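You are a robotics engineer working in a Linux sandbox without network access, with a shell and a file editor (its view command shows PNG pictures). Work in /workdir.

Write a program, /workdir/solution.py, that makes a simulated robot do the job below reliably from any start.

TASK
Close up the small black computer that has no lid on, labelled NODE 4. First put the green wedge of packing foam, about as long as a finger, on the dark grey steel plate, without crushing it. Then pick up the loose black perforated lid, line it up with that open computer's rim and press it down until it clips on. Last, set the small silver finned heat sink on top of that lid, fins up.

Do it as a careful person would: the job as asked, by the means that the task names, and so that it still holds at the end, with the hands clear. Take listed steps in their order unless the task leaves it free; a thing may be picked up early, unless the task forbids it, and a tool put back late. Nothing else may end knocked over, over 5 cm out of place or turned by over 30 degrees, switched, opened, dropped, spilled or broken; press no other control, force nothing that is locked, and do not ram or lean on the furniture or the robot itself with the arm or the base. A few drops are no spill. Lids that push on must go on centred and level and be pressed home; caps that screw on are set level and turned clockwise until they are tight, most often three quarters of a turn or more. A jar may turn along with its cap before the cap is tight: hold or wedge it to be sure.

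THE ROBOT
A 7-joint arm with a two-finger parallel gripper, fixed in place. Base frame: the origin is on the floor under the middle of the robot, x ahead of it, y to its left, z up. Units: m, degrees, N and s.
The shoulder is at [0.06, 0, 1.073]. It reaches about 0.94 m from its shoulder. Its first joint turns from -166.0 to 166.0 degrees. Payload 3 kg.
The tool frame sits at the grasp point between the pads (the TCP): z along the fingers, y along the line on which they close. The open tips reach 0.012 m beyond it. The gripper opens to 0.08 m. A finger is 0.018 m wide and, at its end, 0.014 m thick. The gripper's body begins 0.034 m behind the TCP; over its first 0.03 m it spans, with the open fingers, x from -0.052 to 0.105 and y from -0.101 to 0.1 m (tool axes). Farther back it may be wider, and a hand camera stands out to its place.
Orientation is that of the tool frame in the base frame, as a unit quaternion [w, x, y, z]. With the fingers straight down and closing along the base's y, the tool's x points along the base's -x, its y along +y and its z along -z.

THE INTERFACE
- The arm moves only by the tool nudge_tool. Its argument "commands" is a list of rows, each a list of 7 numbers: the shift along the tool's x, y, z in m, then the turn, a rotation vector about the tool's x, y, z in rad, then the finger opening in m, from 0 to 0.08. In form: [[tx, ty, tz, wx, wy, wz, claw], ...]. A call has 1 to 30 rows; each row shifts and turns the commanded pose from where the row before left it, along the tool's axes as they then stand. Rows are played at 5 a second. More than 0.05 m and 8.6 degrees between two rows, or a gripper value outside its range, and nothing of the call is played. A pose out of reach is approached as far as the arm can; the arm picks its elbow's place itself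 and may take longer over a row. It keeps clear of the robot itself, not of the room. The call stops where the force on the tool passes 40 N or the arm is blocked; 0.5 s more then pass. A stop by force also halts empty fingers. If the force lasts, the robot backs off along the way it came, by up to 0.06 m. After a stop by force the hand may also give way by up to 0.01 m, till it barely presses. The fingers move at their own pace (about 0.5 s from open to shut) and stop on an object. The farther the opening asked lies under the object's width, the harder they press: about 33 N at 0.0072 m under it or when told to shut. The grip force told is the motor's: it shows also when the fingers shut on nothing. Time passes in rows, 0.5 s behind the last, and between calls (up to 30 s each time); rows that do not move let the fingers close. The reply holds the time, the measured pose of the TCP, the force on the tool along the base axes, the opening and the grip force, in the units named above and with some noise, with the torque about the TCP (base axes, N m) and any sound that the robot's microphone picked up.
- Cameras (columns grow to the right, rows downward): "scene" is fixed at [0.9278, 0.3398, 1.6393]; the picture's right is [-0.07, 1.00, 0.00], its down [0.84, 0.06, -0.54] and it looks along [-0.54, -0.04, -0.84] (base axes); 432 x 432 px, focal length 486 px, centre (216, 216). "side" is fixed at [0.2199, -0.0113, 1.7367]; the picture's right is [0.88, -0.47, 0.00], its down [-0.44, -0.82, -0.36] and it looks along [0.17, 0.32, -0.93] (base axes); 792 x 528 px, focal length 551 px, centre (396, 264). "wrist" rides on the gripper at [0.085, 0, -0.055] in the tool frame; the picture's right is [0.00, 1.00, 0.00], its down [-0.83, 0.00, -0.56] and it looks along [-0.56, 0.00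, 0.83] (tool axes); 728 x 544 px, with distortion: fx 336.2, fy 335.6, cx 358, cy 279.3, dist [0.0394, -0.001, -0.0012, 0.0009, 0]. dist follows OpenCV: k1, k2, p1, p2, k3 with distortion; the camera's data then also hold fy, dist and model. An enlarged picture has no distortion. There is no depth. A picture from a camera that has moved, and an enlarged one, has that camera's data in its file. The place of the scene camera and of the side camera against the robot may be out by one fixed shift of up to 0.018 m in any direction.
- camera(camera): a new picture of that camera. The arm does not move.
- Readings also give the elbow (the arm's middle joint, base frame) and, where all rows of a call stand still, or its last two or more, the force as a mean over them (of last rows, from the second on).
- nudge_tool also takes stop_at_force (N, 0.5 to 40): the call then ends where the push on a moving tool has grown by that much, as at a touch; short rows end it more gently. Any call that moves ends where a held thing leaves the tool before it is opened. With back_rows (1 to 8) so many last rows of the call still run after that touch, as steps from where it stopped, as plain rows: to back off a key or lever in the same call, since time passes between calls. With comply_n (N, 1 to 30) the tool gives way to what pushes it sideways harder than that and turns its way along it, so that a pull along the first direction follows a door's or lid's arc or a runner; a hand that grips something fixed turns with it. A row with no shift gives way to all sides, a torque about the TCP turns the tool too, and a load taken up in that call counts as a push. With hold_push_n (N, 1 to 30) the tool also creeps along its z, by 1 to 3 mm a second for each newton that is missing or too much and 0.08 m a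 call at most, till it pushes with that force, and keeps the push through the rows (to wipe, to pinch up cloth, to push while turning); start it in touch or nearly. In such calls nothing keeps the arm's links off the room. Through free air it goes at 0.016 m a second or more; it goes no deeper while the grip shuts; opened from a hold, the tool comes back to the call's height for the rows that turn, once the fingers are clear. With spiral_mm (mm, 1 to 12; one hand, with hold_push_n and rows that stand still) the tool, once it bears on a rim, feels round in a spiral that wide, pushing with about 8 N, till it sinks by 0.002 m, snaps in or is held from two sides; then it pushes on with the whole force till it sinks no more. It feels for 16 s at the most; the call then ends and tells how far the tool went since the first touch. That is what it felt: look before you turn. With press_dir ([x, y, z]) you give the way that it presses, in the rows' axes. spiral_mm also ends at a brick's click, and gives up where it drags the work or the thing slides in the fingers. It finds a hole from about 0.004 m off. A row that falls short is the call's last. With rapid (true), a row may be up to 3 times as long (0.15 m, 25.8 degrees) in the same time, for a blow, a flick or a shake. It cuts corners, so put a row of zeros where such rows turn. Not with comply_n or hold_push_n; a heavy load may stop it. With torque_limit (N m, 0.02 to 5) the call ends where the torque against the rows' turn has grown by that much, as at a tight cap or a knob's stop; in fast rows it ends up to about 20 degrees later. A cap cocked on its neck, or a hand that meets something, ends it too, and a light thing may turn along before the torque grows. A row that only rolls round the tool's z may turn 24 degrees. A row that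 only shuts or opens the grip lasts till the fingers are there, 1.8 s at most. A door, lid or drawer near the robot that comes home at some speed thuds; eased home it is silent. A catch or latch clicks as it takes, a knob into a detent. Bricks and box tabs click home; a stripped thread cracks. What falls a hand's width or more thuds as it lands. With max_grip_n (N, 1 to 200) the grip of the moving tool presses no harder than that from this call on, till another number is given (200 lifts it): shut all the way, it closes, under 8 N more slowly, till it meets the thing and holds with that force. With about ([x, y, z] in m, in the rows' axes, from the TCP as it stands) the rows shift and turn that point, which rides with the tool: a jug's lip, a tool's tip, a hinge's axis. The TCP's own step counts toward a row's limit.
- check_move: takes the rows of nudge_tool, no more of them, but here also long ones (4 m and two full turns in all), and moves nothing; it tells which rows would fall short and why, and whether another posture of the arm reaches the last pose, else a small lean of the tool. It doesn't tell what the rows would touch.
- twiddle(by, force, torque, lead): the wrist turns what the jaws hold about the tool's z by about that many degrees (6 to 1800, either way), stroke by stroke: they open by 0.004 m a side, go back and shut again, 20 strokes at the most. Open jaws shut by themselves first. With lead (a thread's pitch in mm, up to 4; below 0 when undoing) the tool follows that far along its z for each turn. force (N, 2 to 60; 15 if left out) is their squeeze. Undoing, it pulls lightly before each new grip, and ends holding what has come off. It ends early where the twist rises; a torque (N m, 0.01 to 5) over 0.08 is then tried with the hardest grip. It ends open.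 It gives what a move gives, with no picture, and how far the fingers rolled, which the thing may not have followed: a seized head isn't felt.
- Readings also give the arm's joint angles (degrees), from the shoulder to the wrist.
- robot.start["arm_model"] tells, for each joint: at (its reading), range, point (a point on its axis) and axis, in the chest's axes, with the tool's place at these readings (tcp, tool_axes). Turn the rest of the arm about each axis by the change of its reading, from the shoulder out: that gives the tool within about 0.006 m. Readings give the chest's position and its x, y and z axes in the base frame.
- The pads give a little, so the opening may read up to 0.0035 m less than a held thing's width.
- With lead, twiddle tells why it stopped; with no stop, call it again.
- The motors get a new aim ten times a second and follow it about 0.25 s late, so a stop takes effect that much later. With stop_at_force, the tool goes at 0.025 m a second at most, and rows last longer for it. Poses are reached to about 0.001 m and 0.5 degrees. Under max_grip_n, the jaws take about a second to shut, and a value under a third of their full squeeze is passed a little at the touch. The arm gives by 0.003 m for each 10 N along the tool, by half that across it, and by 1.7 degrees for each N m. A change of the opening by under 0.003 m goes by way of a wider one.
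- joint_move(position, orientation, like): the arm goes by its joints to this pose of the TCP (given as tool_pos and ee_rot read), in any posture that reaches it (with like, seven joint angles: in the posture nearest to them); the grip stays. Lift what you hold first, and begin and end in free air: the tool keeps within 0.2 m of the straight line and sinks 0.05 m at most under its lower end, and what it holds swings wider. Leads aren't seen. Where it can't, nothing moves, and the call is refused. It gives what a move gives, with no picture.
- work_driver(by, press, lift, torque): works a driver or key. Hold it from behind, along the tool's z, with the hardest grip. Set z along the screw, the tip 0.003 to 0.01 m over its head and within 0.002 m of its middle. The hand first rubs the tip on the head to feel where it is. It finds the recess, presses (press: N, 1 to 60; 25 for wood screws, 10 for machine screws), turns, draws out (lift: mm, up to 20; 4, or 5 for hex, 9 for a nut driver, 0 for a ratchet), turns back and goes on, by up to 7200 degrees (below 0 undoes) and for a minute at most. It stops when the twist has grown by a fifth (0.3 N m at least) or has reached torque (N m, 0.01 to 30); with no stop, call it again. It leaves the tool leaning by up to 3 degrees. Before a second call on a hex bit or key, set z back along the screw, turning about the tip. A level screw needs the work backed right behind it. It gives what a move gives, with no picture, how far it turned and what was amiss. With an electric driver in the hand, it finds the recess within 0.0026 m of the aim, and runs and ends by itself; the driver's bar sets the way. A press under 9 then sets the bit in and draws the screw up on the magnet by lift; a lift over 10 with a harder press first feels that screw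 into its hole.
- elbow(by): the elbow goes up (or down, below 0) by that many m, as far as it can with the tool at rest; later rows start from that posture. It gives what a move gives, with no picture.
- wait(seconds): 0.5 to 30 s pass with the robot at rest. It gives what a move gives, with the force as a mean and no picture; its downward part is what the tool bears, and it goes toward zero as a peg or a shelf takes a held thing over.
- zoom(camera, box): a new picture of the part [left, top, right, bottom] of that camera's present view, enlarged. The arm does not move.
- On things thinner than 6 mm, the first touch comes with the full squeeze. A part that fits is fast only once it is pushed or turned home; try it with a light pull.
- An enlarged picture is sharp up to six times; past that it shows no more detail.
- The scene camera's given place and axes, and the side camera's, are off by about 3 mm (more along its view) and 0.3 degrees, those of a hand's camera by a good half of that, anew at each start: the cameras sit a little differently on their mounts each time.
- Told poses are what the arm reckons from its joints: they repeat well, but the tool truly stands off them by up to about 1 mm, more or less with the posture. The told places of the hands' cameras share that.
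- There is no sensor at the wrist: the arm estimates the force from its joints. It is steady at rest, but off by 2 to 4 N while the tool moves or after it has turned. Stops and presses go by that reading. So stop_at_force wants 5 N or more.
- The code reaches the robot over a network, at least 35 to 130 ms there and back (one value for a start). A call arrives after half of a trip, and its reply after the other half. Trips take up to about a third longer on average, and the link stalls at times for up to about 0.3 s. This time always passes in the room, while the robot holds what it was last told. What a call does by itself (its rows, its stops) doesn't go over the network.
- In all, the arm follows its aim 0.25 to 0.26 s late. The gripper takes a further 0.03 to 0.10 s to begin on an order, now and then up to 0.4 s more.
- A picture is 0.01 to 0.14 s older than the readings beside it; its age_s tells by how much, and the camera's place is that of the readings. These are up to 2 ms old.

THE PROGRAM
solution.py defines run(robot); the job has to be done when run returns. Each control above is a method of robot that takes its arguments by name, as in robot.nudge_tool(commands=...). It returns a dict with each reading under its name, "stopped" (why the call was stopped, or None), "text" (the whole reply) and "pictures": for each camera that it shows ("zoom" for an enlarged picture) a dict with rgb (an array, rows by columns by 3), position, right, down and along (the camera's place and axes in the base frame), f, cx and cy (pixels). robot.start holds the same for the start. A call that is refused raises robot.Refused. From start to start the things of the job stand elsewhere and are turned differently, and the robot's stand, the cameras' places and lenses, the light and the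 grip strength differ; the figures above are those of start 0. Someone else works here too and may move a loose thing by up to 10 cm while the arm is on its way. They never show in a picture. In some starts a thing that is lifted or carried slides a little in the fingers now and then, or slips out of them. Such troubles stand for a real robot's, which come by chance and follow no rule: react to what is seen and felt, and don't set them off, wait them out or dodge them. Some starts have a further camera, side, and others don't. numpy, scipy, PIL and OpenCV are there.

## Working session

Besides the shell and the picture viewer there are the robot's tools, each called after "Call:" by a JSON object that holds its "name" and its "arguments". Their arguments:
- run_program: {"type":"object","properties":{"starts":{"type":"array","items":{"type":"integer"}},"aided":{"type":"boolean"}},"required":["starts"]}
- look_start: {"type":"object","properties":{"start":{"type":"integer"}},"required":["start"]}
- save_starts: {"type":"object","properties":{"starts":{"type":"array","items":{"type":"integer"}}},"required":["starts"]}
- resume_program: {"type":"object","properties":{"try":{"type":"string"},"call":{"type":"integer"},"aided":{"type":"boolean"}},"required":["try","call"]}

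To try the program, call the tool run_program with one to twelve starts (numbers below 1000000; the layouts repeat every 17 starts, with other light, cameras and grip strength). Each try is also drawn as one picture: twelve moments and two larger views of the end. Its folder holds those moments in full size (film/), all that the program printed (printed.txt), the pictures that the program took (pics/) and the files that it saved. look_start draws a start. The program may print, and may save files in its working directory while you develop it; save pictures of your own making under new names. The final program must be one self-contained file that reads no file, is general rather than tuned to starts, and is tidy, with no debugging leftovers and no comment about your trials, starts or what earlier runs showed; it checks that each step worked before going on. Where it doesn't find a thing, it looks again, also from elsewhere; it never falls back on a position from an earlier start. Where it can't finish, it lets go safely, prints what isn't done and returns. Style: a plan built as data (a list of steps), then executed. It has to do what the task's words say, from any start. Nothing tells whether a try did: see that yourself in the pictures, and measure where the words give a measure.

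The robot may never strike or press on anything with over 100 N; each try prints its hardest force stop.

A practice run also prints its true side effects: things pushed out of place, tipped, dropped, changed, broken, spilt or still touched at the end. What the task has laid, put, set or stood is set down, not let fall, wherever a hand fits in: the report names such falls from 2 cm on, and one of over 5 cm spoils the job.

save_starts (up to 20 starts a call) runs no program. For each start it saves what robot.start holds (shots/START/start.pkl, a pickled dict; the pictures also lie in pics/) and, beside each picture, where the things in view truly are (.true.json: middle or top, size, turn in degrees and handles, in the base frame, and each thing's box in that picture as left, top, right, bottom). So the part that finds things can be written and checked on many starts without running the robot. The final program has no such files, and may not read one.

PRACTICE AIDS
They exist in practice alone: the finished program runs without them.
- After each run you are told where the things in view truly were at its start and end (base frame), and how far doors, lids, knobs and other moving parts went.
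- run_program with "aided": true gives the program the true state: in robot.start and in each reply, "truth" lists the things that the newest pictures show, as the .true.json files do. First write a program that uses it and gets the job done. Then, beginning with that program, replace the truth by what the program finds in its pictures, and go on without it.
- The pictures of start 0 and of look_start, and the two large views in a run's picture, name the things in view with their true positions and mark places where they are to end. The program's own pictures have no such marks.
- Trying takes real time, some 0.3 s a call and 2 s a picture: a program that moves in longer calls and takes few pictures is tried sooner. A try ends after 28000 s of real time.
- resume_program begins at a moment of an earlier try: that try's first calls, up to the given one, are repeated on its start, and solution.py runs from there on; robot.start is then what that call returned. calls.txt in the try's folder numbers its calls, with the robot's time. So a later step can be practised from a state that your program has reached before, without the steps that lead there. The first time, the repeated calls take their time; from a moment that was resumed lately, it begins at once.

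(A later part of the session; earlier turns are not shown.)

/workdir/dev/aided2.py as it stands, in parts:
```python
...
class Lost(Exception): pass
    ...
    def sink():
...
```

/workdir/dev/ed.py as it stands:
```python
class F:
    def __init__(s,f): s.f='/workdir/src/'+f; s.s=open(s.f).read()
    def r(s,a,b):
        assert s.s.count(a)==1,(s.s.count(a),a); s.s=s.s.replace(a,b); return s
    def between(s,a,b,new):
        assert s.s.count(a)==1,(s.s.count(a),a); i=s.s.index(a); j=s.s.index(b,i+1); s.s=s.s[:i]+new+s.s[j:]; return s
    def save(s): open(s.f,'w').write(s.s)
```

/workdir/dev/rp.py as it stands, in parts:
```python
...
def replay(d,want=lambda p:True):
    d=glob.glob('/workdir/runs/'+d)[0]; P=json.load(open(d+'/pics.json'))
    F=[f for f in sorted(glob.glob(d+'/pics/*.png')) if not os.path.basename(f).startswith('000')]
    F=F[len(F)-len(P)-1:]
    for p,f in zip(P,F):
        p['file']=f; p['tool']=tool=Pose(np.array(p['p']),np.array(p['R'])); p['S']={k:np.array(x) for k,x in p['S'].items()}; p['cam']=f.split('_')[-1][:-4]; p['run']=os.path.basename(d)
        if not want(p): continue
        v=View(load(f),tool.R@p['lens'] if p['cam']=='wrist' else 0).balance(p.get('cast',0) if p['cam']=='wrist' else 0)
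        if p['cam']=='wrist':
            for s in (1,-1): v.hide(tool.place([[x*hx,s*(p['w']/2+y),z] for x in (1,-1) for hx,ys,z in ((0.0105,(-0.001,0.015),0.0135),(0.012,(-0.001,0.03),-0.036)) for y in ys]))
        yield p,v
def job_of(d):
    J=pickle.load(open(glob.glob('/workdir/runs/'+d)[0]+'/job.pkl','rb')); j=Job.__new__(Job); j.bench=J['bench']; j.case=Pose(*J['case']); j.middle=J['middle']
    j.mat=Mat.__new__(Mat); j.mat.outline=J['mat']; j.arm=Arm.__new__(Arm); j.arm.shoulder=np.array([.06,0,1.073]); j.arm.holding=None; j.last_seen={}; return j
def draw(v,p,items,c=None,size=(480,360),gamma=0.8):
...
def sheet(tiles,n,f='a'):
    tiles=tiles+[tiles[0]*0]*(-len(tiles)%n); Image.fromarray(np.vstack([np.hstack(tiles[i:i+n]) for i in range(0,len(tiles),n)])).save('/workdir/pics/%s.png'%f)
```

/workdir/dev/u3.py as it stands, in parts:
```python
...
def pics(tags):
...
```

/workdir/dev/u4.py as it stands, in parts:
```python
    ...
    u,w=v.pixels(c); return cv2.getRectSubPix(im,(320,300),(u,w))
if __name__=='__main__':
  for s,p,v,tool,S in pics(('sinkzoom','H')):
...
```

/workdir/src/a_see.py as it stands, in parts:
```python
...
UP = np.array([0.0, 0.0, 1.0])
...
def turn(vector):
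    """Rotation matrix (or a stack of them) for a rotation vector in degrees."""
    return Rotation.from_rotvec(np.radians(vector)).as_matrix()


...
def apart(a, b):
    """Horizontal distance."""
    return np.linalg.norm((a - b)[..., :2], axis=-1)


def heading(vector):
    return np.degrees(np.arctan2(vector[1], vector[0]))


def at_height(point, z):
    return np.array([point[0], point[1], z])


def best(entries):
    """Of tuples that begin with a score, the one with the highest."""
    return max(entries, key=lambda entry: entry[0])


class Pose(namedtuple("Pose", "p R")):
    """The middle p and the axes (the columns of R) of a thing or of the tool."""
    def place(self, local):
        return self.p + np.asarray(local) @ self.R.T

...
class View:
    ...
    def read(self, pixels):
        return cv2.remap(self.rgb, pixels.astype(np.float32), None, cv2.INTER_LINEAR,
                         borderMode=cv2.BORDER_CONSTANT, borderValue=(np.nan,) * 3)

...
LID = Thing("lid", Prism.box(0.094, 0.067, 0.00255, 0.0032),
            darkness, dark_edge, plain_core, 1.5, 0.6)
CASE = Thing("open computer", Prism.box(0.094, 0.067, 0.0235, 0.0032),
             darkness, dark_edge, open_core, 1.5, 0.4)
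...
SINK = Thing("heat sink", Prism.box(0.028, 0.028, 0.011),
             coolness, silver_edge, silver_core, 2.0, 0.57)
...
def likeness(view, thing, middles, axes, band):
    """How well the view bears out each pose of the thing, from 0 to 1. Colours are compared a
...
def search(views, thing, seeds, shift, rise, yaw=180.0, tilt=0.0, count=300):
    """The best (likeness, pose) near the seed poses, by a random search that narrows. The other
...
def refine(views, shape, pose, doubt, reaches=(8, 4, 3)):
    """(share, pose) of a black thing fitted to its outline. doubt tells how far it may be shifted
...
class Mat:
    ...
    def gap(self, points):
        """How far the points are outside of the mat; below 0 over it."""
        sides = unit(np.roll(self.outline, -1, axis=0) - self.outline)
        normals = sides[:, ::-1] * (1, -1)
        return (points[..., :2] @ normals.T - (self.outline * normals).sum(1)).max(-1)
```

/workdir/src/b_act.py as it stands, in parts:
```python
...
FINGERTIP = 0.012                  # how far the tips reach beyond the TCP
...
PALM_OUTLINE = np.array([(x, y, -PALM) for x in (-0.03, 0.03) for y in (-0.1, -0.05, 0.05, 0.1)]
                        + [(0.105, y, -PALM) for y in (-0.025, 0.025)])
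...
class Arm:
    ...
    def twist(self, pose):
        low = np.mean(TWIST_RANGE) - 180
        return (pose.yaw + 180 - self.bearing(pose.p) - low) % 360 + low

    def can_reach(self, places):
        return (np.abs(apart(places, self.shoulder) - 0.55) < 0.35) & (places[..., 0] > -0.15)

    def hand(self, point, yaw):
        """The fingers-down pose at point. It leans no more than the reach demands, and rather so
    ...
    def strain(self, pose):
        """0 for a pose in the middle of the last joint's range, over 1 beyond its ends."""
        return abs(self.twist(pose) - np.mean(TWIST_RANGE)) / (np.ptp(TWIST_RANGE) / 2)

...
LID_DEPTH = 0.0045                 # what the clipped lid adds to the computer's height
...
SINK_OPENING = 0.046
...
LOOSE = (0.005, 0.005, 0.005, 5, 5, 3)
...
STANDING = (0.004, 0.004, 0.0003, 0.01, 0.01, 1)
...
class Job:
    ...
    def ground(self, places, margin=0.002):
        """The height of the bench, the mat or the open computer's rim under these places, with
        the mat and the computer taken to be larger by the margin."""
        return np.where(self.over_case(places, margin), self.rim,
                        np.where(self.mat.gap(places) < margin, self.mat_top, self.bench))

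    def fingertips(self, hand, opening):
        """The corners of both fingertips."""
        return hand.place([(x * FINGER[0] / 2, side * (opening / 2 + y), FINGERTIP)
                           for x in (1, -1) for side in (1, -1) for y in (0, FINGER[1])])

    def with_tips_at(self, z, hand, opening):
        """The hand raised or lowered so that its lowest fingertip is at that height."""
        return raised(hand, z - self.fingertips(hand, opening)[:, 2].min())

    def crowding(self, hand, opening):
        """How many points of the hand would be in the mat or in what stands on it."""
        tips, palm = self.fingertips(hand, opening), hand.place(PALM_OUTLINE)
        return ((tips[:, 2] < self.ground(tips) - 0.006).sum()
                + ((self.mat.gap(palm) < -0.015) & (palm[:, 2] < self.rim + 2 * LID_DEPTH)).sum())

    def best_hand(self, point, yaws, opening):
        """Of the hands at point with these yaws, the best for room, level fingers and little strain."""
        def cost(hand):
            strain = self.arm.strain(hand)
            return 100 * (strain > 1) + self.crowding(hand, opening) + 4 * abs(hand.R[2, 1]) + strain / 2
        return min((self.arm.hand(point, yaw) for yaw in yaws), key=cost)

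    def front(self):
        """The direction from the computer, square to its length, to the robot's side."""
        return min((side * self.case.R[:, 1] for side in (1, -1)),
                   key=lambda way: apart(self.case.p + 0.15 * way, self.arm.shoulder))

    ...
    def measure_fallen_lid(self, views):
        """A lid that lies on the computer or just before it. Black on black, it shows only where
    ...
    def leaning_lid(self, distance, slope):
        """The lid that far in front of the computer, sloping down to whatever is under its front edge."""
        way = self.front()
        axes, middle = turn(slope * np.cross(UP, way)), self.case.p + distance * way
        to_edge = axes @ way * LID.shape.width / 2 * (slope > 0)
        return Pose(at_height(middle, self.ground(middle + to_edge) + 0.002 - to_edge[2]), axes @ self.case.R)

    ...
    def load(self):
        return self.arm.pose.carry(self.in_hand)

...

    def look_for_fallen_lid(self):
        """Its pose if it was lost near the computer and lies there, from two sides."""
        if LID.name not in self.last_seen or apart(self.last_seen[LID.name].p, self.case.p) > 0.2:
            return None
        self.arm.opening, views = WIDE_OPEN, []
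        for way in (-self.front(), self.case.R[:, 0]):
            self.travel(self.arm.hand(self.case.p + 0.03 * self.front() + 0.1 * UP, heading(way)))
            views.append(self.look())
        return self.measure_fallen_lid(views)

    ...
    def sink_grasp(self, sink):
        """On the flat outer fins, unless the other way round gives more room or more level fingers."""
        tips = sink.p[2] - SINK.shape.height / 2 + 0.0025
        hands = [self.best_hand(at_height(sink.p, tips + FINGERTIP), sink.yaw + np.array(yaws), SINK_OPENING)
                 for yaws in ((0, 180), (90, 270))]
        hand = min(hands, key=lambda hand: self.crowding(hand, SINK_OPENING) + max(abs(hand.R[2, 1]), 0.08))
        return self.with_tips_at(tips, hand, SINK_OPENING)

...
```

View /workdir/pics/a.png

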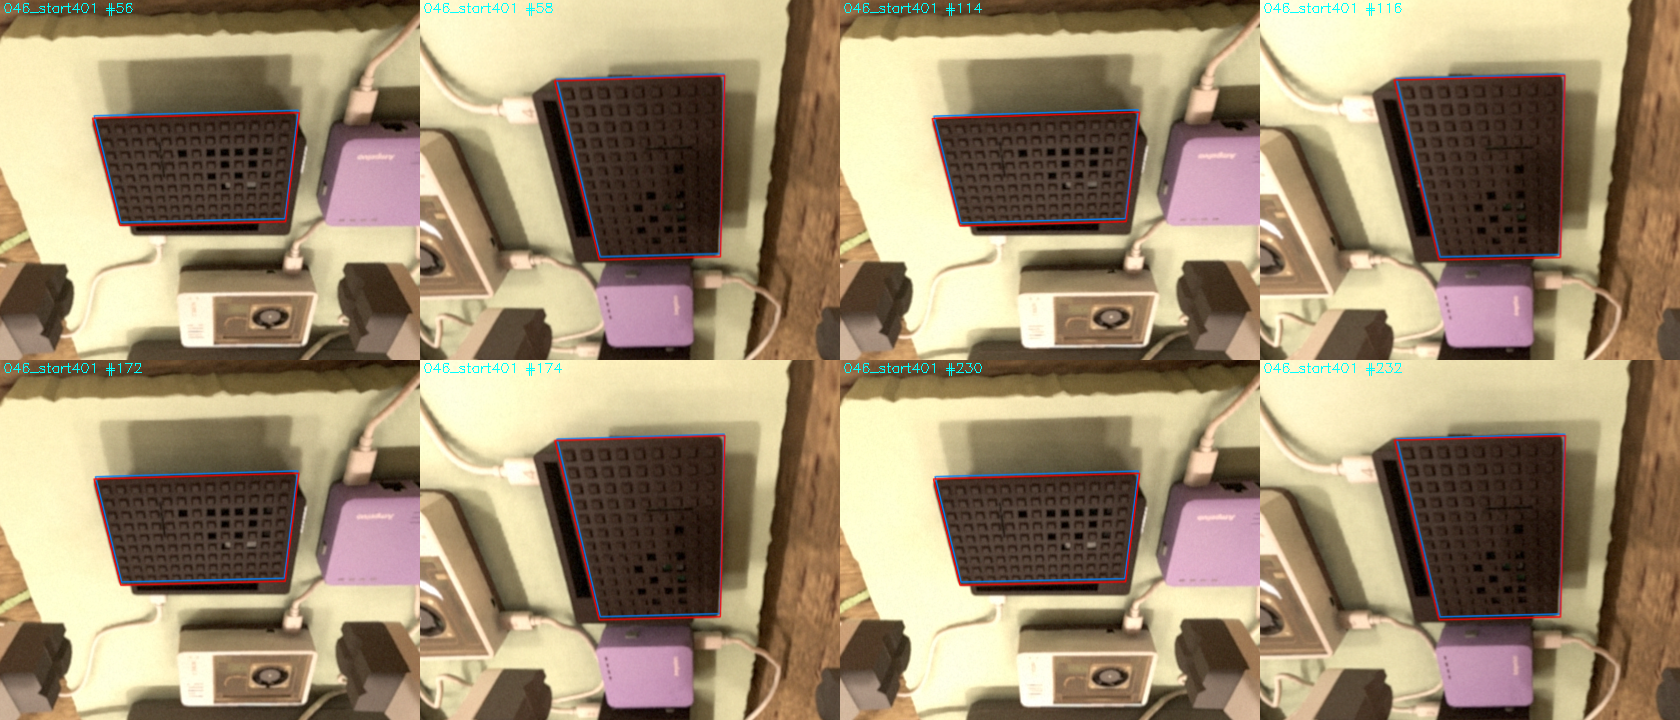

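```bash
cd /workdir && cat > dev/fl.py <<'E'
from rp import *
import rp
runs=sorted(os.path.basename(d) for d in glob.glob('/workdir/runs/0[3-9]*') if os.path.exists(d+'/job.pkl') and os.path.exists(d+'/pics.json') and 'look_for_fallen_lid' in open(d+'/pics.json').read())
runs=[r for r in runs if r>=sys.argv[1]]
def one(r):
    j=job_of(r); out=[]; seen=set()
    try: PV=list(replay(r,lambda p:'look_for_fallen_lid' in p['tag']))
    except Exception as e: return ['%s %r'%(r,e)]
    for (p,a),(p2,b) in zip(PV[::2],PV[1::2]):
        if 'L' not in p2['S']: continue
        L=p2['S']['L']
        if tuple(L) in seen: continue
        seen.add(tuple(L))
        if p.get('case'): j.case=Pose(*map(np.array,p['case']))
        op=[round(float(search([v], CASE, [j.case], 0.002, 0.0, yaw=1, count=60)[0]),2) for v in (a,b)]
        q=j.measure_fallen_lid([a,b]); y=(L[:3]-j.case.p)@j.front()
        out.append('%s #%d y%4.0f z%.3f tilt%3.0f open%s -> %s'%(r,p['n'],y*1000,L[2],L[4],op, q and 'err %s yaw %.0f tilt %.0f'%(np.round((q.p-L[:3])*1000),(q.yaw-L[3]+90)%180-90,q.tilt)))
    return out
if __name__=='__main__':
    from multiprocessing import Pool
    with Pool(8) as P: R=sum(P.map(one,runs),[])
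    for l in sorted(R,key=lambda l:float(l.split(' y')[1][:4])): print(l)
E
cd dev && nproc && time OMP_NUM_THREADS=1 python3 fl.py 030
```

```text
2
043_start206 #66 y -11 z0.830 tilt  0 open[0.0, 0.0] -> err [-3.  0.  3.] yaw -1 tilt 0
043_start206 #83 y  -1 z0.832 tilt  0 open[0.0, 0.0] -> err [-2.  0.  1.] yaw -1 tilt 0
033_start16 #11 y   1 z0.832 tilt  0 open[0.0, 0.0] -> err [-0. -0. -1.] yaw 0 tilt 0
033_start16 #261 y   3 z0.830 tilt  0 open[0.0, 0.0] -> err [-0. -1.  1.] yaw 0 tilt 0
043_start206 #55 y   6 z0.830 tilt  0 open[0.0, 0.0] -> err [-5.  3.  3.] yaw -12 tilt 0
046_start401 #56 y  13 z0.830 tilt  0 open[0.0, 0.0] -> None
046_start401 #249 y  22 z0.830 tilt  0 open[0.0, 0.15] -> None
033_start16 #194 y  29 z0.830 tilt  0 open[0.25, 0.4] -> err [-0. -0.  1.] yaw 0 tilt 0
045_start246 #55 y  73 z0.807 tilt  0 open[0.63, 0.73] -> err [-1. -0. -1.] yaw -0 tilt 0
033_start16 #31 y  95 z0.796 tilt 26 open[0.6, 0.82] -> err [-0. -0.  1.] yaw -0 tilt 27
046_start403 #93 y  96 z0.796 tilt 26 open[0.0, 0.0] -> err [-5. 97. 36.] yaw -2 tilt 0
046_start405 #71 y  97 z0.797 tilt 26 open[0.64, 0.74] -> err [ 1. -0.  1.] yaw -1 tilt 26
046_start406 #56 y  98 z0.797 tilt 24 open[0.58, 0.66] -> err [-0.  0.  0.] yaw -0 tilt 24
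033_start16 #147 y 102 z0.795 tilt 23 open[0.59, 0.82] -> err [ 0. -0.  0.] yaw -0 tilt 23
033_start16 #214 y 103 z0.795 tilt 23 open[0.6, 0.82] -> err [0. 0. 0.] yaw -0 tilt 23
046_start405 #122 y 107 z0.795 tilt 22 open[0.0, 0.0] -> err [106. -17.  38.] yaw -1 tilt 0
046_start402 #58 y 108 z0.796 tilt 19 open[0.77, 0.79] -> err [-0. -0. -1.] yaw 0 tilt 18
033_start16 #44 y 112 z0.782 tilt  0 open[0.62, 0.84] -> err [ 0. -1.  2.] yaw -1 tilt 4
046_start403 #106 y 112 z0.782 tilt  0 open[0.0, 0.0] -> None
033_start16 #227 y 113 z0.782 tilt  0 open[0.57, 0.79] -> err [ 1. -1.  2.] yaw -1 tilt 4
046_start403 #144 y 113 z0.782 tilt  0 open[0.0, 0.0] -> None
046_start404 #95 y 113 z0.782 tilt  0 open[0.62, 0.78] -> err [-0. -0.  1.] yaw -0 tilt 2
046_start406 #69 y 113 z0.782 tilt  0 open[0.59, 0.69] -> err [ 0. -0.  3.] yaw -1 tilt 3
033_start16 #160 y 114 z0.782 tilt  0 open[0.6, 0.81] -> err [ 2. -0.  3.] yaw -0 tilt 1
046_start402 #147 y 114 z0.782 tilt  0 open[0.04, 0.0] -> err [  15. -113.   49.] yaw -1 tilt 0
046_start404 #151 y 114 z0.782 tilt  0 open[0.7, 0.79] -> err [ 0. -1.  1.] yaw -0 tilt 2
046_start405 #84 y 114 z0.782 tilt  0 open[0.0, 0.18] -> None
046_start402 #71 y 115 z0.782 tilt  0 open[0.75, 0.81] -> err [-0. -1. -0.] yaw -1 tilt 2
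046_start404 #57 y 115 z0.782 tilt  0 open[0.63, 0.78] -> err [ 1. -0.  2.] yaw -0 tilt 1
046_start405 #135 y 115 z0.782 tilt  0 open[0.0, 0.0] -> err [114. -17.  51.] yaw -2 tilt 0
046_start402 #109 y 116 z0.782 tilt  0 open[0.0, 0.04] -> err [ -10. -115.   49.] yaw -3 tilt 0
046_start405 #190 y 117 z0.782 tilt  0 open[0.0, 0.0] -> err [116. -19.  51.] yaw -3 tilt 0
046_start406 #107 y 119 z0.782 tilt  0 open[0.66, 0.66] -> err [ 6. -1.  7.] yaw 1 tilt 7
033_start16 #78 y 120 z0.782 tilt  0 open[0.63, 0.8] -> err [ 0.  0. -1.] yaw 0 tilt 2
046_start406 #145 y 122 z0.782 tilt  0 open[0.62, 0.67] -> err [ 3. -0.  2.] yaw 1 tilt 6
044_start213 #53 y 123 z0.782 tilt  0 open[0.74, 0.82] -> err [ 0. -1.  1.] yaw 1 tilt 2
046_start403 #55 y 123 z0.782 tilt  0 open[0.74, 0.83] -> err [-1.  0.  0.] yaw 0 tilt 1
033_start16 #109 y 157 z0.782 tilt  0 open[0.49, 0.81] -> None
046_start403 #158 y 175 z0.782 tilt  0 open[0.0, 0.0] -> err [ 12. 175.  50.] yaw -1 tilt 0
046_start405 #98 y 175 z0.782 tilt  0 open[0.0, 0.0] -> err [175.   0.  51.] yaw -2 tilt 0
046_start404 #109 y 177 z0.782 tilt  0 open[0.71, 0.8] -> None
046_start403 #120 y 179 z0.782 tilt  0 open[0.0, 0.0] -> err [ -2. 179.  50.] yaw -1 tilt 0
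046_start405 #149 y 179 z0.782 tilt  0 open[0.0, 0.0] -> err [178. -21.  51.] yaw -2 tilt 0
046_start405 #168 y 180 z0.782 tilt  0 open[0.0, 0.0] -> err [179. -21.  51.] yaw -2 tilt 0
046_start406 #83 y 180 z0.782 tilt  0 open[0.58, 0.66] -> None
046_start404 #165 y 181 z0.782 tilt  0 open[0.71, 0.78] -> None
046_start405 #204 y 181 z0.782 tilt  0 open[0.0, 0.0] -> err [180. -24.  51.] yaw -3 tilt 0
046_start402 #161 y 182 z0.782 tilt  0 open[0.0, 0.0] -> err [  -2. -182.   49.] yaw -2 tilt 0
046_start402 #85 y 183 z0.782 tilt  0 open[0.0, 0.0] -> None
046_start406 #121 y 183 z0.782 tilt  0 open[0.52, 0.65] -> None
046_start402 #123 y 184 z0.782 tilt  0 open[0.0, 0.0] -> err [ -12. -182.   49.] yaw -3 tilt 0
046_start403 #69 y 187 z0.782 tilt  0 open[0.76, 0.82] -> None
046_start404 #71 y 187 z0.782 tilt  0 open[0.69, 0.77] -> None
046_start406 #159 y 188 z0.782 tilt  0 open[0.63, 0.67] -> None
046_start404 #127 y 222 z0.782 tilt  0 open[0.67, 0.78] -> Nonesol:1002: RuntimeWarning: All-NaN slice encountered
sol:1002: RuntimeWarning: All-NaN slice encountered
sol:1002: RuntimeWarning: All-NaN slice encountered

real	0m34.607s
user	1m4.806s
sys	0m0.662s
```

```bash
cd /workdir && for r in 402 403 405; do ls runs/046_start$r/pics/*.png | wc -l; python3 -c "import json;print(len(json.load(open('runs/046_start$r/pics.json'))))"; grep measure_fallen runs/046_start$r/log.txt; done; ls runs/046_start403/pics | head -8;  ls runs/046_start403/pics | tail -4
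```

```text
2114
2110
measure_fallen_lid -> Pose([ 0.3827 -0.6021  0.7951] yaw 11.1 tilt 18.4) t1.8
measure_fallen_lid -> Pose([ 0.3786 -0.5956  0.7817] yaw 1.0 tilt 1.8) t1.8
measure_fallen_lid -> None t1.3
measure_fallen_lid -> Pose([ 0.391  -0.5964  0.7815] yaw -0.2 tilt 1.1) t1.1
measure_fallen_lid -> None t0.9
measure_fallen_lid -> Pose([ 0.3799 -0.5965  0.7813] yaw -1.8 tilt 0.6) t0.9
measure_fallen_lid -> None t1.0
814
810
measure_fallen_lid -> Pose([0.3135 0.6372 0.7823] yaw -174.6 tilt 1.0) t1.8
measure_fallen_lid -> None t1.5
measure_fallen_lid -> Pose([0.3205 0.6636 0.7968] yaw 178.8 tilt 26.8) t1.3
measure_fallen_lid -> Pose([0.3199 0.6468 0.7845] yaw 178.6 tilt 4.1) t1.0
measure_fallen_lid -> None t1.0
measure_fallen_lid -> Pose([0.3043 0.647  0.7839] yaw 178.5 tilt 1.7) t1.0
measure_fallen_lid -> None t1.2
1334
1330
measure_fallen_lid -> Pose([0.6148 0.3249 0.7975] yaw 88.4 tilt 26.3) t1.3
measure_fallen_lid -> Pose([0.5975 0.3265 0.7833] yaw 88.4 tilt 1.8) t1.5
measure_fallen_lid -> None t1.0
measure_fallen_lid -> Pose([0.6062 0.3484 0.7952] yaw 88.0 tilt 22.4) t1.2
measure_fallen_lid -> Pose([0.5982 0.349  0.7834] yaw 88.3 tilt 1.5) t1.0
measure_fallen_lid -> None t1.0
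measure_fallen_lid -> None t1.0
measure_fallen_lid -> Pose([0.5981 0.3497 0.7845] yaw 89.0 tilt 1.5) t1.2
measure_fallen_lid -> None t1.2
000_scene.json
000_scene.png
000_side.json
000_side.png
000_wrist.json
000_wrist.png
002_wrist.json
002_wrist.png
998_zoom.json
998_zoom.png
999_zoom.json
999_zoom.png
```

```bash
cd /workdir/dev && sed -i "s|sorted(glob.glob(d+'/pics/\*.png'))|sorted(glob.glob(d+'/pics/*.png'),key=lambda f:(int(os.path.basename(f).split('_')[0]),f))|" rp.py && cat > /tmp/e.py <<'E'
from ed import F
F('b_act.py').between('        juts_out = apart(on_rim.p, squared.p) > 0.015\n','    def leaning_lid','''        if not is_open:
            return on_rim
        _, leaning = best(search(views, LID, [self.leaning_lid(distance, slope)], 0.01, 0.002, 15, 6, 200)
                          for distance in (0.045, 0.07, 0.095) for slope in (0, 30))
        juts_out = apart(on_rim.p, squared.p) > 0.015
        fits = []
        for seed, doubt, credit in [(leaning, LOOSE, 0.0)] + ([(on_rim, STANDING, 0.15)] if juts_out else []):
            share, pose = refine(views, LID.shape, seed, doubt, (14, 8, 4, 3))
            score = np.mean([likeness(view, LID, pose.p[None], pose.R[None], 0.002) for view in views])
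            fits.append((min(score, share) + credit, pose))
        score, pose = best(fits)
        return pose if score > 0.52 else None

''').save()
E
python3 - < /tmp/e.py; OMP_NUM_THREADS=1 python3 fl.py 020 2>&1 | awk '{ if ($0 ~ /y 1[5-9][0-9]|y 2[0-9][0-9]/ && $0 ~ /None/) n++; else print } END {print n, "far ones -> None"}' | cut -c1-110
```

```text
043_start206 #66 y -11 z0.830 tilt  0 open[0.0, 0.0] -> err [-3.  0.  3.] yaw -1 tilt 0
043_start206 #83 y  -1 z0.832 tilt  0 open[0.0, 0.0] -> err [-2.  0.  1.] yaw -1 tilt 0
033_start16 #11 y   1 z0.832 tilt  0 open[0.0, 0.0] -> err [-0. -0. -1.] yaw 0 tilt 0
033_start16 #261 y   3 z0.830 tilt  0 open[0.0, 0.0] -> err [-0. -1.  1.] yaw 0 tilt 0
043_start206 #55 y   6 z0.830 tilt  0 open[0.0, 0.0] -> err [-5.  3.  3.] yaw -12 tilt 0
046_start401 #56 y  13 z0.830 tilt  0 open[0.0, 0.0] -> err [-2. -0.  3.] yaw 2 tilt 0
046_start401 #249 y  22 z0.830 tilt  0 open[0.0, 0.15] -> err [ 1. -1.  3.] yaw 0 tilt 0
033_start16 #194 y  29 z0.830 tilt  0 open[0.25, 0.4] -> err [-0. -0.  1.] yaw 0 tilt 0
045_start246 #55 y  73 z0.807 tilt  0 open[0.63, 0.73] -> err [-1. -0. -1.] yaw -0 tilt 0
033_start16 #31 y  95 z0.796 tilt 26 open[0.6, 0.82] -> err [-0. -0.  1.] yaw -0 tilt 27
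046_start403 #93 y  96 z0.796 tilt 26 open[0.72, 0.83] -> err [-0.  1.  1.] yaw -0 tilt 27
046_start405 #71 y  97 z0.797 tilt 26 open[0.64, 0.74] -> err [ 1. -0.  1.] yaw -1 tilt 26
046_start406 #56 y  98 z0.797 tilt 24 open[0.58, 0.66] -> err [-0.  0.  0.] yaw -0 tilt 24
033_start16 #147 y 102 z0.795 tilt 23 open[0.59, 0.82] -> err [ 0. -0.  0.] yaw -0 tilt 23
033_start16 #214 y 103 z0.795 tilt 23 open[0.6, 0.82] -> err [0. 0. 0.] yaw -0 tilt 23
046_start405 #122 y 107 z0.795 tilt 22 open[0.67, 0.7] -> err [ 1. -1.  0.] yaw 0 tilt 22
046_start402 #58 y 108 z0.796 tilt 19 open[0.77, 0.79] -> err [-0. -0. -1.] yaw 0 tilt 18
033_start16 #44 y 112 z0.782 tilt  0 open[0.62, 0.84] -> err [ 0. -1.  2.] yaw -1 tilt 4
046_start403 #106 y 112 z0.782 tilt  0 open[0.8, 0.84] -> err [-0. -0.  2.] yaw -0 tilt 4
033_start16 #227 y 113 z0.782 tilt  0 open[0.57, 0.79] -> err [ 1. -1.  2.] yaw -1 tilt 4
046_start403 #144 y 113 z0.782 tilt  0 open[0.73, 0.84] -> err [-1.  0.  2.] yaw 1 tilt 2
046_start404 #95 y 113 z0.782 tilt  0 open[0.62, 0.78] -> err [-0. -0.  1.] yaw -0 tilt 2
046_start406 #69 y 113 z0.782 tilt  0 open[0.59, 0.69] -> err [ 0. -0.  3.] yaw -1 tilt 3
033_start16 #160 y 114 z0.782 tilt  0 open[0.6, 0.81] -> err [ 2. -0.  3.] yaw -0 tilt 1
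046_start402 #147 y 114 z0.782 tilt  0 open[0.68, 0.8] -> err [-1. -0. -1.] yaw 0 tilt 1
046_start404 #151 y 114 z0.782 tilt  0 open[0.7, 0.79] -> err [ 0. -1.  1.] yaw -0 tilt 2
046_start405 #84 y 114 z0.782 tilt  0 open[0.52, 0.7] -> err [ 1. -0.  1.] yaw -1 tilt 2
046_start402 #71 y 115 z0.782 tilt  0 open[0.75, 0.81] -> err [-0. -1. -0.] yaw -1 tilt 2
046_start404 #57 y 115 z0.782 tilt  0 open[0.63, 0.78] -> err [ 1. -0.  2.] yaw -0 tilt 1
046_start405 #135 y 115 z0.782 tilt  0 open[0.68, 0.72] -> err [1. 0. 1.] yaw -1 tilt 1
046_start402 #109 y 116 z0.782 tilt  0 open[0.75, 0.8] -> err [-1. -1. -1.] yaw -0 tilt 1
046_start405 #190 y 117 z0.782 tilt  0 open[0.49, 0.73] -> err [ 3. -1.  3.] yaw -1 tilt 2
046_start406 #107 y 119 z0.782 tilt  0 open[0.66, 0.66] -> err [ 6. -1.  7.] yaw 1 tilt 7
033_start16 #78 y 120 z0.782 tilt  0 open[0.63, 0.8] -> err [ 0.  0. -1.] yaw 0 tilt 2
046_start406 #145 y 122 z0.782 tilt  0 open[0.62, 0.67] -> err [ 3. -0.  2.] yaw 1 tilt 6
044_start213 #53 y 123 z0.782 tilt  0 open[0.74, 0.82] -> err [ 0. -1.  1.] yaw 1 tilt 2
046_start403 #55 y 123 z0.782 tilt  0 open[0.74, 0.83] -> err [-1.  0.  0.] yaw 0 tilt 1
18 far ones -> None
```

```bash
cd /workdir && dev/lg 046_start404 | awk '/#238 /{f=1} f{print; n++} n>62{exit}' | grep -v '^spot_sink'
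```

```text
 #238 377.4 2 [0.6889,0.3365,0.8659] F [-2.1,0.0,2.6] w 0.0 27.4 
== recover
 #239 378.1 1 [0.6889,0.3365,0.866] F [-2.0,0.1,2.7] w 0.0 27.2 
 #240 378.9 1 [0.6889,0.3365,0.8659] F [-2.3,0.1,2.7] w 0.0 28.0 
 #241 379.6 1 [0.6889,0.3365,0.8659] F [-2.3,0.1,2.7] w 0.0 27.5 
 #242 380.7 2 [0.6889,0.3365,0.8659] F [-2.0,0.3,2.9] w 0.015 0.0 
 #243 381.7 2 [0.6889,0.3365,0.8659] F [-1.9,0.1,2.7] w 0.015 0.0 
== pick_sink
 #244 382.9 3 [0.6706,0.3386,0.9175] F [-2.7,-0.8,-0.4] w 0.0801 0.1 
measure_sink -> ([0.6665 0.3437 0.7865] yaw 89.0 tilt 0.0)
 #246 387.6 14 [0.667,0.3423,0.8349] F [0.0,2.0,3.0] w 0.0801 0.0 
measure_sink -> ([0.6703 0.3426 0.7865] yaw 89.0 tilt 0.0)
 #248 392.5 15 [0.6699,0.3432,0.8589] F [-2.2,-1.7,0.3] w 0.0801 0.0 
measure_sink -> ([0.6669 0.3439 0.7865] yaw 90.0 tilt 0.0)
 #250 394.7 2 [0.6671,0.343,0.8587] F [0.5,0.2,-0.2] w 0.0801 0.0 
 #251 395.8 2 [0.6671,0.343,0.8587] F [0.3,-0.1,0.0] w 0.0461 0.1 
 #252 399.8 19 S6 [0.6677,0.3432,0.817] F [-1.6,1.2,1.4] w 0.0461 0.0 TOUCH 
!! Setback('the fingers do not come down beside the heat sink')
== recover
 #253 401.0 2 [0.6677,0.3432,0.817] F [-1.6,1.0,1.3] w 0.061 0.1 
 #254 402.7 6 [0.6671,0.3433,0.862] F [-1.8,-0.3,0.4] w 0.061 0.1 
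== pick_sink
 #255 403.9 3 [0.6672,0.344,0.9182] F [-2.1,0.7,0.1] w 0.0801 0.1 
measure_sink -> ([0.6665 0.3442 0.7865] yaw 89.0 tilt 0.0)
 #257 409.1 15 [0.6672,0.3436,0.8346] F [-0.3,1.9,1.2] w 0.0801 0.0 
measure_sink -> ([0.6702 0.3434 0.7865] yaw 89.0 tilt 0.0)
 #259 414.3 15 [0.67,0.3433,0.8582] F [-1.2,0.0,0.9] w 0.0801 0.0 
measure_sink -> ([0.6666 0.3439 0.7865] yaw 90.0 tilt 0.0)
 #261 416.9 2 [0.6665,0.3438,0.8587] F [-0.3,0.0,-1.1] w 0.0801 0.1 
 #262 418.1 2 [0.6665,0.3438,0.8587] F [0.0,0.0,-0.7] w 0.0461 0.1 
 #263 422.1 19 S6 [0.6673,0.3437,0.8172] F [-2.2,0.9,3.7] w 0.0461 0.0 TOUCH L=[0.763,0.334,0.83,-93.0,0.0]
!! Setback('the fingers do not come down beside the heat sink')
== recover
 #264 423.2 2 [0.6673,0.3437,0.8172] F [-1.7,0.6,3.2] w 0.061 0.1 
 #265 425.0 6 [0.6674,0.3438,0.863] F [-1.2,0.0,1.1] w 0.061 0.1 L=[0.763,0.334,0.831,-93.0,0.0]
== pick_sink
 #266 426.1 3 [0.6658,0.3434,0.9174] F [-0.7,-0.4,0.1] w 0.0801 0.0 
measure_sink -> ([0.6668 0.344 0.7865] yaw 89.0 tilt 0.0)
 #268 431.2 15 [0.6674,0.3437,0.835] F [-0.3,2.3,4.2] w 0.0801 0.0 
```

```bash
cd /workdir && cat > /tmp/t.py <<'E'
from rp import *
j=job_of('046_start404'); T=[]
for p,v in replay('046_start404',lambda p:238<p['n']<300 and p['cam']=='wrist'):
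    L=p['S']['H']; tr=Pose(L[:3],turn(L[3]*UP))
    T.append(draw(v,p,[(SINK,tr)],c=L[:3],size=(400,320)))
    print(p['n'],L*[1000,1000,1000,1,1],'gap',j.mat.gap(L[:3])*1000,'y',(L[:3]-j.case.p)@j.front()*1000, 'case yaw',j.case.yaw)
sheet(T[:8],4)
E
cd dev && python3 - < /tmp/t.py | head -9
```

```text
245 [667. 343. 785.  -1.   0.] gap -2.542261600494422 y 95.61172511961385 case yaw 87.08794076710319
247 [667. 343. 785.  -1.   0.] gap -2.542261600494422 y 95.61172511961385 case yaw 87.08794076710319
249 [667. 343. 785.  -1.   0.] gap -2.542261600494422 y 95.61172511961385 case yaw 87.08794076710319
256 [667. 343. 785.  -1.   0.] gap -2.542261600494422 y 95.61172511961385 case yaw 87.08794076710319
258 [667. 343. 785.  -1.   0.] gap -2.542261600494422 y 95.61172511961385 case yaw 87.08794076710319
260 [667. 343. 785.  -1.   0.] gap -2.542261600494422 y 95.61172511961385 case yaw 87.08794076710319
267 [667. 343. 785.  -1.   0.] gap -2.542261600494422 y 95.61172511961385 case yaw 87.08794076710319
269 [667. 343. 785.  -1.   0.] gap -2.542261600494422 y 95.61172511961385 case yaw 87.08794076710319
271 [667. 343. 785.  -1.   0.] gap -2.542261600494422 y 95.61172511961385 case yaw 87.08794076710319
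```

View /workdir/pics/a.png

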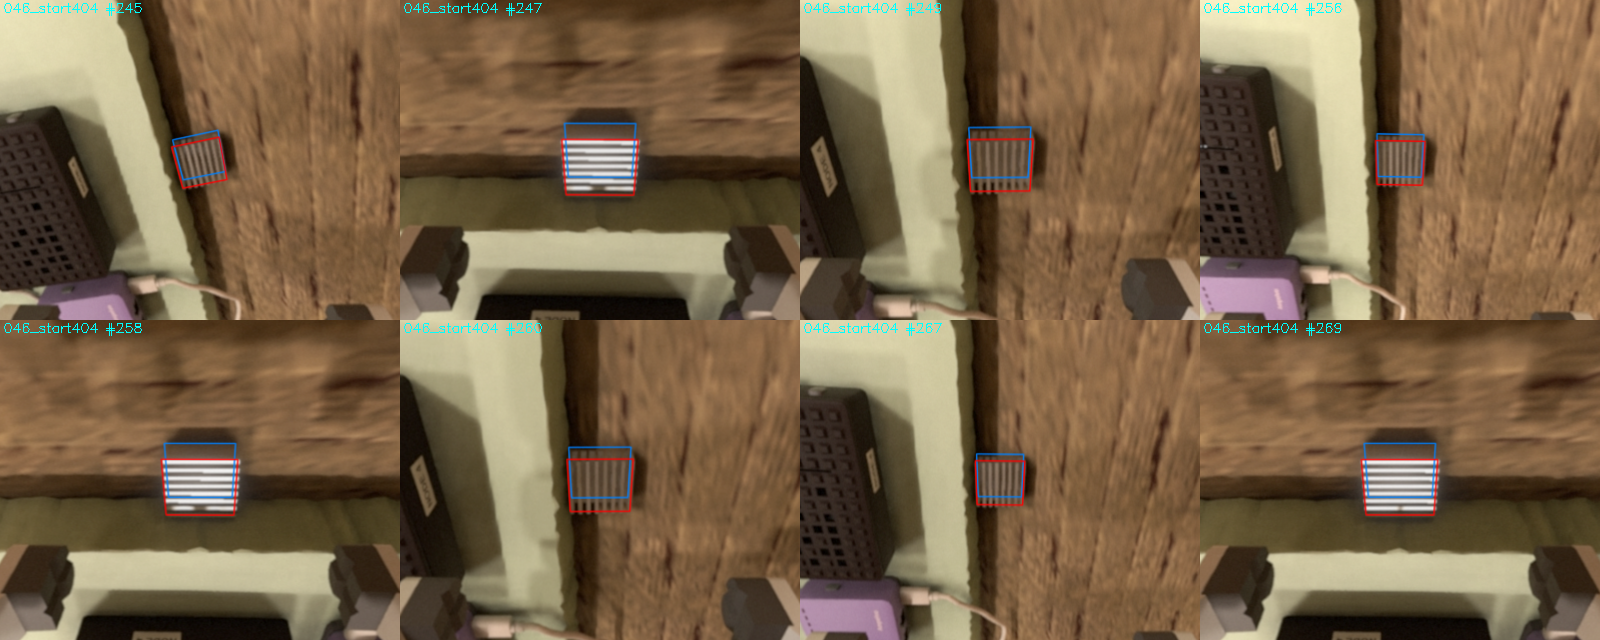

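```bash
cd /workdir && for r in 402 403; do echo == $r; cat runs/046_start$r/printed.txt | tail -n +8 | uniq -f2 -c | tail -8; grep -n -B7 -m1 'does not get' runs/046_start$r/log.txt | cut -c1-220; done
```

```text
== 402
      1 DROP H 77 # 234 (x-6 y87 z0.794 yaw-88 tilt90)
     23   SB 341 the hand does not get where it has to
      1 Not done: set the heat sink on the lid, fins up; take the hand away.
      1 clock 2942.8 calls 2692 bench 0.7800 lens [ 0.6057 -0.087  -1.812 ]
636-spot_sink -> [0.2909, Pose([ 0.2138 -0.7556  0.8358] yaw -1.0 tilt 0.0)] t0.5
637-measure_sink -> None t1.5
638-  #337 449.7 nudge 24  [0.2994, -0.8019, 0.9271] F [0.9, -3.6, -0.2] w 0.08 0.0 q [-67, 73, -26, 27, 26, 73, 2]   OOR
639-  #338 454.1 nudge 30  [0.6125, -0.6789, 0.901] F [1.3, -3.7, -1.4] w 0.08 0.1 q [-46, 78, -18, 25, 16, 57, -17]   OOR
640-  #339 454.9 nudge 1  [0.6124, -0.6788, 0.901] F [1.5, -3.7, -1.7] w 0.08 0.0 q [-46, 77, -18, 26, 16, 57, -17]   
641-  #340 455.6 nudge 14  [0.6202, -0.6738, 0.9003] F [1.5, -2.2, -2.2] w 0.08 0.1 q [-45, 77, -18, 26, 15, 56, -18]   OOR
642-  #341 456.4 nudge 14  [0.6278, -0.6693, 0.9001] F [0.8, -1.7, -1.2] w 0.08 0.0 q [-45, 76, -16, 29, 13, 54, -18]   OOR
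643:!! Setback('the hand does not get where it has to')
== 403
      1 DROP H 57 # 208 (x-12 y57 z0.810 yaw88 tilt0)
      1 DROP H 71 # 227 (x7 y72 z0.810 yaw-1 tilt0)
      1 DROP H 45 # 248 (x-15 y55 z0.810 yaw87 tilt180)
     21   SB 311 the hand does not get where it has to
      1 Not done: set the heat sink on the lid, fins up; take the hand away.
      1 clock 1226.9 calls 1207 bench 0.7810 lens [-1.3554 -0.4028 -0.6121]
554-spot_sink -> [0.4655, Pose([0.68   0.3607 0.7865] yaw 0.0 tilt 0.0)] t0.5
555-  #307 zoom {'camera': 'side', 'box': [557, 196, 676, 314]}
556-spot_sink -> [0.4850, Pose([0.6833 0.3606 0.7865] yaw 0.0 tilt 0.0)] t0.5
557-  #308 444.8 nudge 17  [0.1389, 0.8316, 0.9135] F [0.9, -0.7, 1.5] w 0.08 0.1 q [79, 77, 15, 21, -3, 75, -48]   OOR
558-  #309 446.6 nudge 13  [0.048, 0.8565, 0.9073] F [1.0, -2.0, -0.1] w 0.08 0.1 q [84, 76, 18, 26, -3, 65, -63]   OOR
559-  #310 447.6 nudge 8  [0.0292, 0.8608, 0.9061] F [1.7, -2.1, 0.5] w 0.08 0.0 q [84, 75, 17, 29, -2, 61, -67]   OOR
560-  #311 448.4 nudge 7  [0.0202, 0.862, 0.9045] F [0.0, -1.7, 0.7] w 0.08 0.0 q [85, 76, 17, 26, -2, 62, -69]   OOR
561:!! Setback('the hand does not get where it has to')
```

```bash
cd /workdir && python3 - <<'E'
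import glob,json,numpy as np,pickle
R={}
for f in glob.glob('shots/*/pics/*scene.true.json'):
    d=f.split('/pics')[0]; s=pickle.load(open(d+'/start.pkl','rb'))
    sh=np.array(s['chest position'])+np.array(s['arm_model']['point'][0])@np.array(s['chest axes'])
    T=json.load(open(f)); T=T if isinstance(T,list) else T.get('things')
    for t in T:
        if t['name'] in('foam wedge','black computer lid','heat sink','steel plate'):
            c=t.get('centre') or t.get('top'); R.setdefault(t['name'],[]).append(np.hypot(*(np.array(c)-sh)[:2]))
for k,v in R.items(): print(k,len(v),np.round(np.percentile(v,[0,5,50,95,100]),3))
E
cd dev && cat > /tmp/e.py <<'E'
from ed import F
f=F('b_act.py')
f.r('''        return (np.abs(apart(places, self.shoulder) - 0.55) < 0.35) & (places[..., 0] > -0.15)
''','''        radius = apart(places, self.shoulder)
        return (0.2 < radius) & (radius < 0.85) & (places[..., 0] > -0.15)
''')
f.r('''        return [(view, pose) for score, pose in found[:2] if score > enough]
''','''        return [(view, pose) for score, pose in found if score > enough and self.arm.can_reach(pose.p)][:2]
''')
f.between('        """How many points of the hand would be','    def best_hand','''        """How much of the hand would be in the mat or in what stands on it; 0 if it is clear."""
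        tips, palm = self.fingertips(hand, opening), hand.place(PALM_OUTLINE)
        tips_in = (tips[:, 2] < self.ground(tips) - 0.006) * (0.002 - self.mat.gap(tips))
        palm_in = (palm[:, 2] < self.rim + 2 * LID_DEPTH) * np.maximum(-0.015 - self.mat.gap(palm), 0)
        return 100 * (tips_in.sum() + palm_in.sum() / 2)

''')
f.save()
E
python3 - < /tmp/e.py; cat > /tmp/t.py <<'E'
from rp import *
for r in ('046_start404','046_start406','046_start403'):
  j=job_of(r); j.arm.pose=Pose(np.zeros(3),np.eye(3)); print(r,'edge at',[round(float(y)*1000) for y in np.arange(0.04,0.14,0.001) if j.mat.gap(j.case.p+y*j.front())>0][0])
  for y,z in ((0.052,0.8105),(0.066,0.8105),(0.092,0.7855),(0.1,0.7855),(0.11,0.7855),(0.13,0.7855),(0.16,0.7855),(0.2,0.7855)):
    o=[]
    for yaw in (0,20,40,60,90):
        h=j.sink_grasp(Pose(at_height(j.case.p+y*j.front(),z),turn(yaw*UP)@j.case.R))
        o.append('%4.0f(%4.1f)'%((h.yaw-heading(j.front())+180)%360-180,j.crowding(h,SINK_OPENING)))
    print(' y',y,*o)
E
python3 - < /tmp/t.py
```

```text
foam wedge 80 [0.699 0.72  0.758 0.785 0.787]
steel plate 80 [0.275 0.276 0.412 0.647 0.647]
heat sink 80 [0.386 0.386 0.592 0.753 0.807]
black computer lid 84 [0.446 0.476 0.49  0.561 0.879]
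046_start404 edge at 98
 y 0.052    0( 0.0)   20( 6.7)   40(20.9)  150(14.3)    0( 0.0)
 y 0.066    0( 0.0)   20( 0.0)   40( 6.3)  150( 0.0)    0( 0.0)
 y 0.092    0(10.2)   20(11.6)   40(16.1)  -30(16.5)    0(10.2)
 y 0.1    0( 5.7)   20( 6.4)   40(12.0)  -30(11.8)    0( 5.7)
 y 0.11    0( 0.7)   20( 3.1)   40( 7.6)  -30( 6.9)    0( 0.7)
 y 0.13    0( 0.0)   20( 0.1)   40( 2.2)  -30( 1.9)    0( 0.0)
 y 0.16    0( 0.0)   20( 0.0)   40( 0.3)  -30( 0.1)    0( 0.0)
 y 0.2   90( 0.0)  110( 0.0)  130( 0.0)  150( 0.0)    0( 0.0)
046_start406 edge at 78
 y 0.052    0( 0.0)   20( 4.8)   40(15.1)  150(10.2)    0( 0.0)
 y 0.066    0( 0.0)   20( 0.0)   40( 4.4)  150( 0.0)    0( 0.0)
 y 0.092    0( 0.3)   20( 3.4)   40( 7.4)  -30( 5.8)    0( 0.3)
 y 0.1    0( 0.0)   20( 1.5)   40( 4.4)  -30( 3.4)    0( 0.0)
 y 0.11    0( 0.0)   20( 0.6)   40( 2.3)  -30( 1.7)    0( 0.0)
 y 0.13    0( 0.0)   20( 0.0)   40( 0.9)  -30( 0.5)    0( 0.0)
 y 0.16    0( 0.0)   20( 0.0)  130( 0.0)  -30( 0.0)    0( 0.0)
 y 0.2   90( 0.0)  110( 0.0)  130( 0.0)  150( 0.0)    0( 0.0)
046_start403 edge at 77
 y 0.052   -0( 0.0)   20( 4.6)   40(14.6)  -30(10.1)   -0( 0.0)
 y 0.066   -0( 0.0)   20( 0.0)   40( 4.2)  -30( 0.0)   -0( 0.0)
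 y 0.092   -0( 0.2)   20( 2.9)   40( 6.9)  -30( 5.6)   -0( 0.2)
 y 0.1   -0( 0.0)   20( 1.3)   40( 3.9)  -30( 3.3)   -0( 0.0)
 y 0.11   -0( 0.0)   20( 0.5)   40( 2.1)  -30( 1.7)   -0( 0.0)
 y 0.13   -0( 0.0)   20( 0.0)   40( 0.8)  -30( 0.5)   -0( 0.0)
 y 0.16   -0( 0.0)   20( 0.0)  -50( 0.0)  -30( 0.0)   -0( 0.0)
 y 0.2   90( 0.0)  110( 0.0)  -50( 0.0)  -30( 0.0)   -0( 0.0)
```

```bash
cd /workdir/dev && cat > /tmp/e.py <<'E'
from ed import F
f=F('b_act.py')
f.between('    def can_reach(self, places):','    def hand(self','''    def can_reach(self, places, slack=0.05):
        radius = apart(places, self.shoulder)
        return (0.2 < radius) & (radius < 0.85 + slack) & (places[..., 0] > -0.15)

''')
f.r('''        return [(view, pose) for score, pose in found if score > enough and self.arm.can_reach(pose.p)][:2]
''','''        return [(view, pose) for score, pose in found if score > enough and self.arm.can_reach(pose.p, 0)][:2]
''')
f.between('    def sink_grasp(self, sink):','    def pick_sink','''    def sink_grasp(self, sink):
        """On the flat outer fins, unless the other way round gives more room or more level fingers.
        Where there is room for neither, the fingers close along the edge of the mat."""
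        def cost(hand):
            askew = abs(np.sin(np.radians(2 * (hand.yaw - sink.yaw))))
            return self.crowding(hand, SINK_OPENING) + max(abs(hand.R[2, 1]), 2 * askew, 0.08)

        tips = sink.p[2] - SINK.shape.height / 2 + 0.0025
        choices = sink.yaw + np.array([0, 180]), sink.yaw + np.array([90, 270]), [heading(self.front())]
        hands = [self.best_hand(at_height(sink.p, tips + FINGERTIP), yaws, SINK_OPENING) for yaws in choices]
        return self.with_tips_at(tips, min(hands, key=cost), SINK_OPENING)

''')
f.r('''        if abs(arm.width - SINK.shape.width) > 0.005:
''','''        if not 0.8 < arm.width / SINK.shape.width < 1.45:
''')
f.save()
E
python3 - < /tmp/e.py; python3 - < /tmp/t.py | head -18; cat > /tmp/t2.py <<'E'
from rp import *
import collections
for r in sorted(glob.glob('/workdir/runs/04[3-4]_*')):
    r=os.path.basename(r); j=job_of(r)
    h=j.arm.hand(at_height(j.case.p+0.09*j.front(),0.795),heading(j.front()))
    print(r[-3:],'twist %.0f strain %.2f tilt %.0f |'%(j.arm.twist(h),j.arm.strain(h),h.tilt),end=' ')
E
python3 - < /tmp/t2.py
```

```text
046_start404 edge at 98
 y 0.052    0( 0.0) -180( 0.0) -180( 0.0) -180( 0.0)    0( 0.0)
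 y 0.066    0( 0.0)   20( 0.0) -180( 0.0)  150( 0.0)    0( 0.0)
 y 0.092    0(10.2)   20(11.6)   40(16.1)  -30(16.5)    0(10.2)
 y 0.1    0( 5.7)   20( 6.4)   40(12.0)  -30(11.8)    0( 5.7)
 y 0.11    0( 0.7)   20( 3.1)   40( 7.6)  -30( 6.9)    0( 0.7)
 y 0.13    0( 0.0)   20( 0.1)   40( 2.2)  -30( 1.9)    0( 0.0)
 y 0.16    0( 0.0)   20( 0.0)   40( 0.3)  -30( 0.1)    0( 0.0)
 y 0.2   90( 0.0)  110( 0.0)  130( 0.0)  150( 0.0)    0( 0.0)
046_start406 edge at 78
 y 0.052    0( 0.0) -180( 0.0) -180( 0.0) -180( 0.0)    0( 0.0)
 y 0.066    0( 0.0)   20( 0.0) -180( 0.0)  150( 0.0)    0( 0.0)
 y 0.092    0( 0.3)   20( 3.4)   40( 7.4)  -30( 5.8)    0( 0.3)
 y 0.1    0( 0.0)   20( 1.5)   40( 4.4)  -30( 3.4)    0( 0.0)
 y 0.11    0( 0.0)   20( 0.6)   40( 2.3)  -30( 1.7)    0( 0.0)
 y 0.13    0( 0.0)   20( 0.0)   40( 0.9)  -30( 0.5)    0( 0.0)
 y 0.16    0( 0.0)   20( 0.0)  130( 0.0)  -30( 0.0)    0( 0.0)
 y 0.2   90( 0.0)  110( 0.0)  130( 0.0)  150( 0.0)    0( 0.0)
201 twist 146 strain 0.65 tilt 0 | 202 twist 148 strain 0.67 tilt 0 | 203 twist 170 strain 0.81 tilt 0 | 204 twist 146 strain 0.65 tilt 0 | 205 twist 146 strain 0.65 tilt 0 | 206 twist 150 strain 0.68 tilt 0 | 207 twist 148 strain 0.67 tilt 0 | 208 twist 170 strain 0.81 tilt 0 | 209 twist 166 strain 0.78 tilt 0 | 210 twist 146 strain 0.65 tilt 0 | 211 twist 190 strain 0.94 tilt 0 | 212 twist 149 strain 0.67 tilt 0 | 212 twist 149 strain 0.67 tilt 0 | 213 twist 149 strain 0.67 tilt 0 | 214 twist 150 strain 0.68 tilt 0 | 215 twist 150 strain 0.68 tilt 0 | 216 twist 198 strain 0.99 tilt 0 | 217 twist 148 strain 0.66 tilt 0 | 229 twist 149 strain 0.67 tilt 0 | 301 twist 199 strain 0.99 tilt 0 | 302 twist 149 strain 0.67 tilt 0 | 303 twist 146 strain 0.65 tilt 0 | 304 twist 146 strain 0.65 tilt 0 | 305 twist 170 strain 0.81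 tilt 0 | 
```

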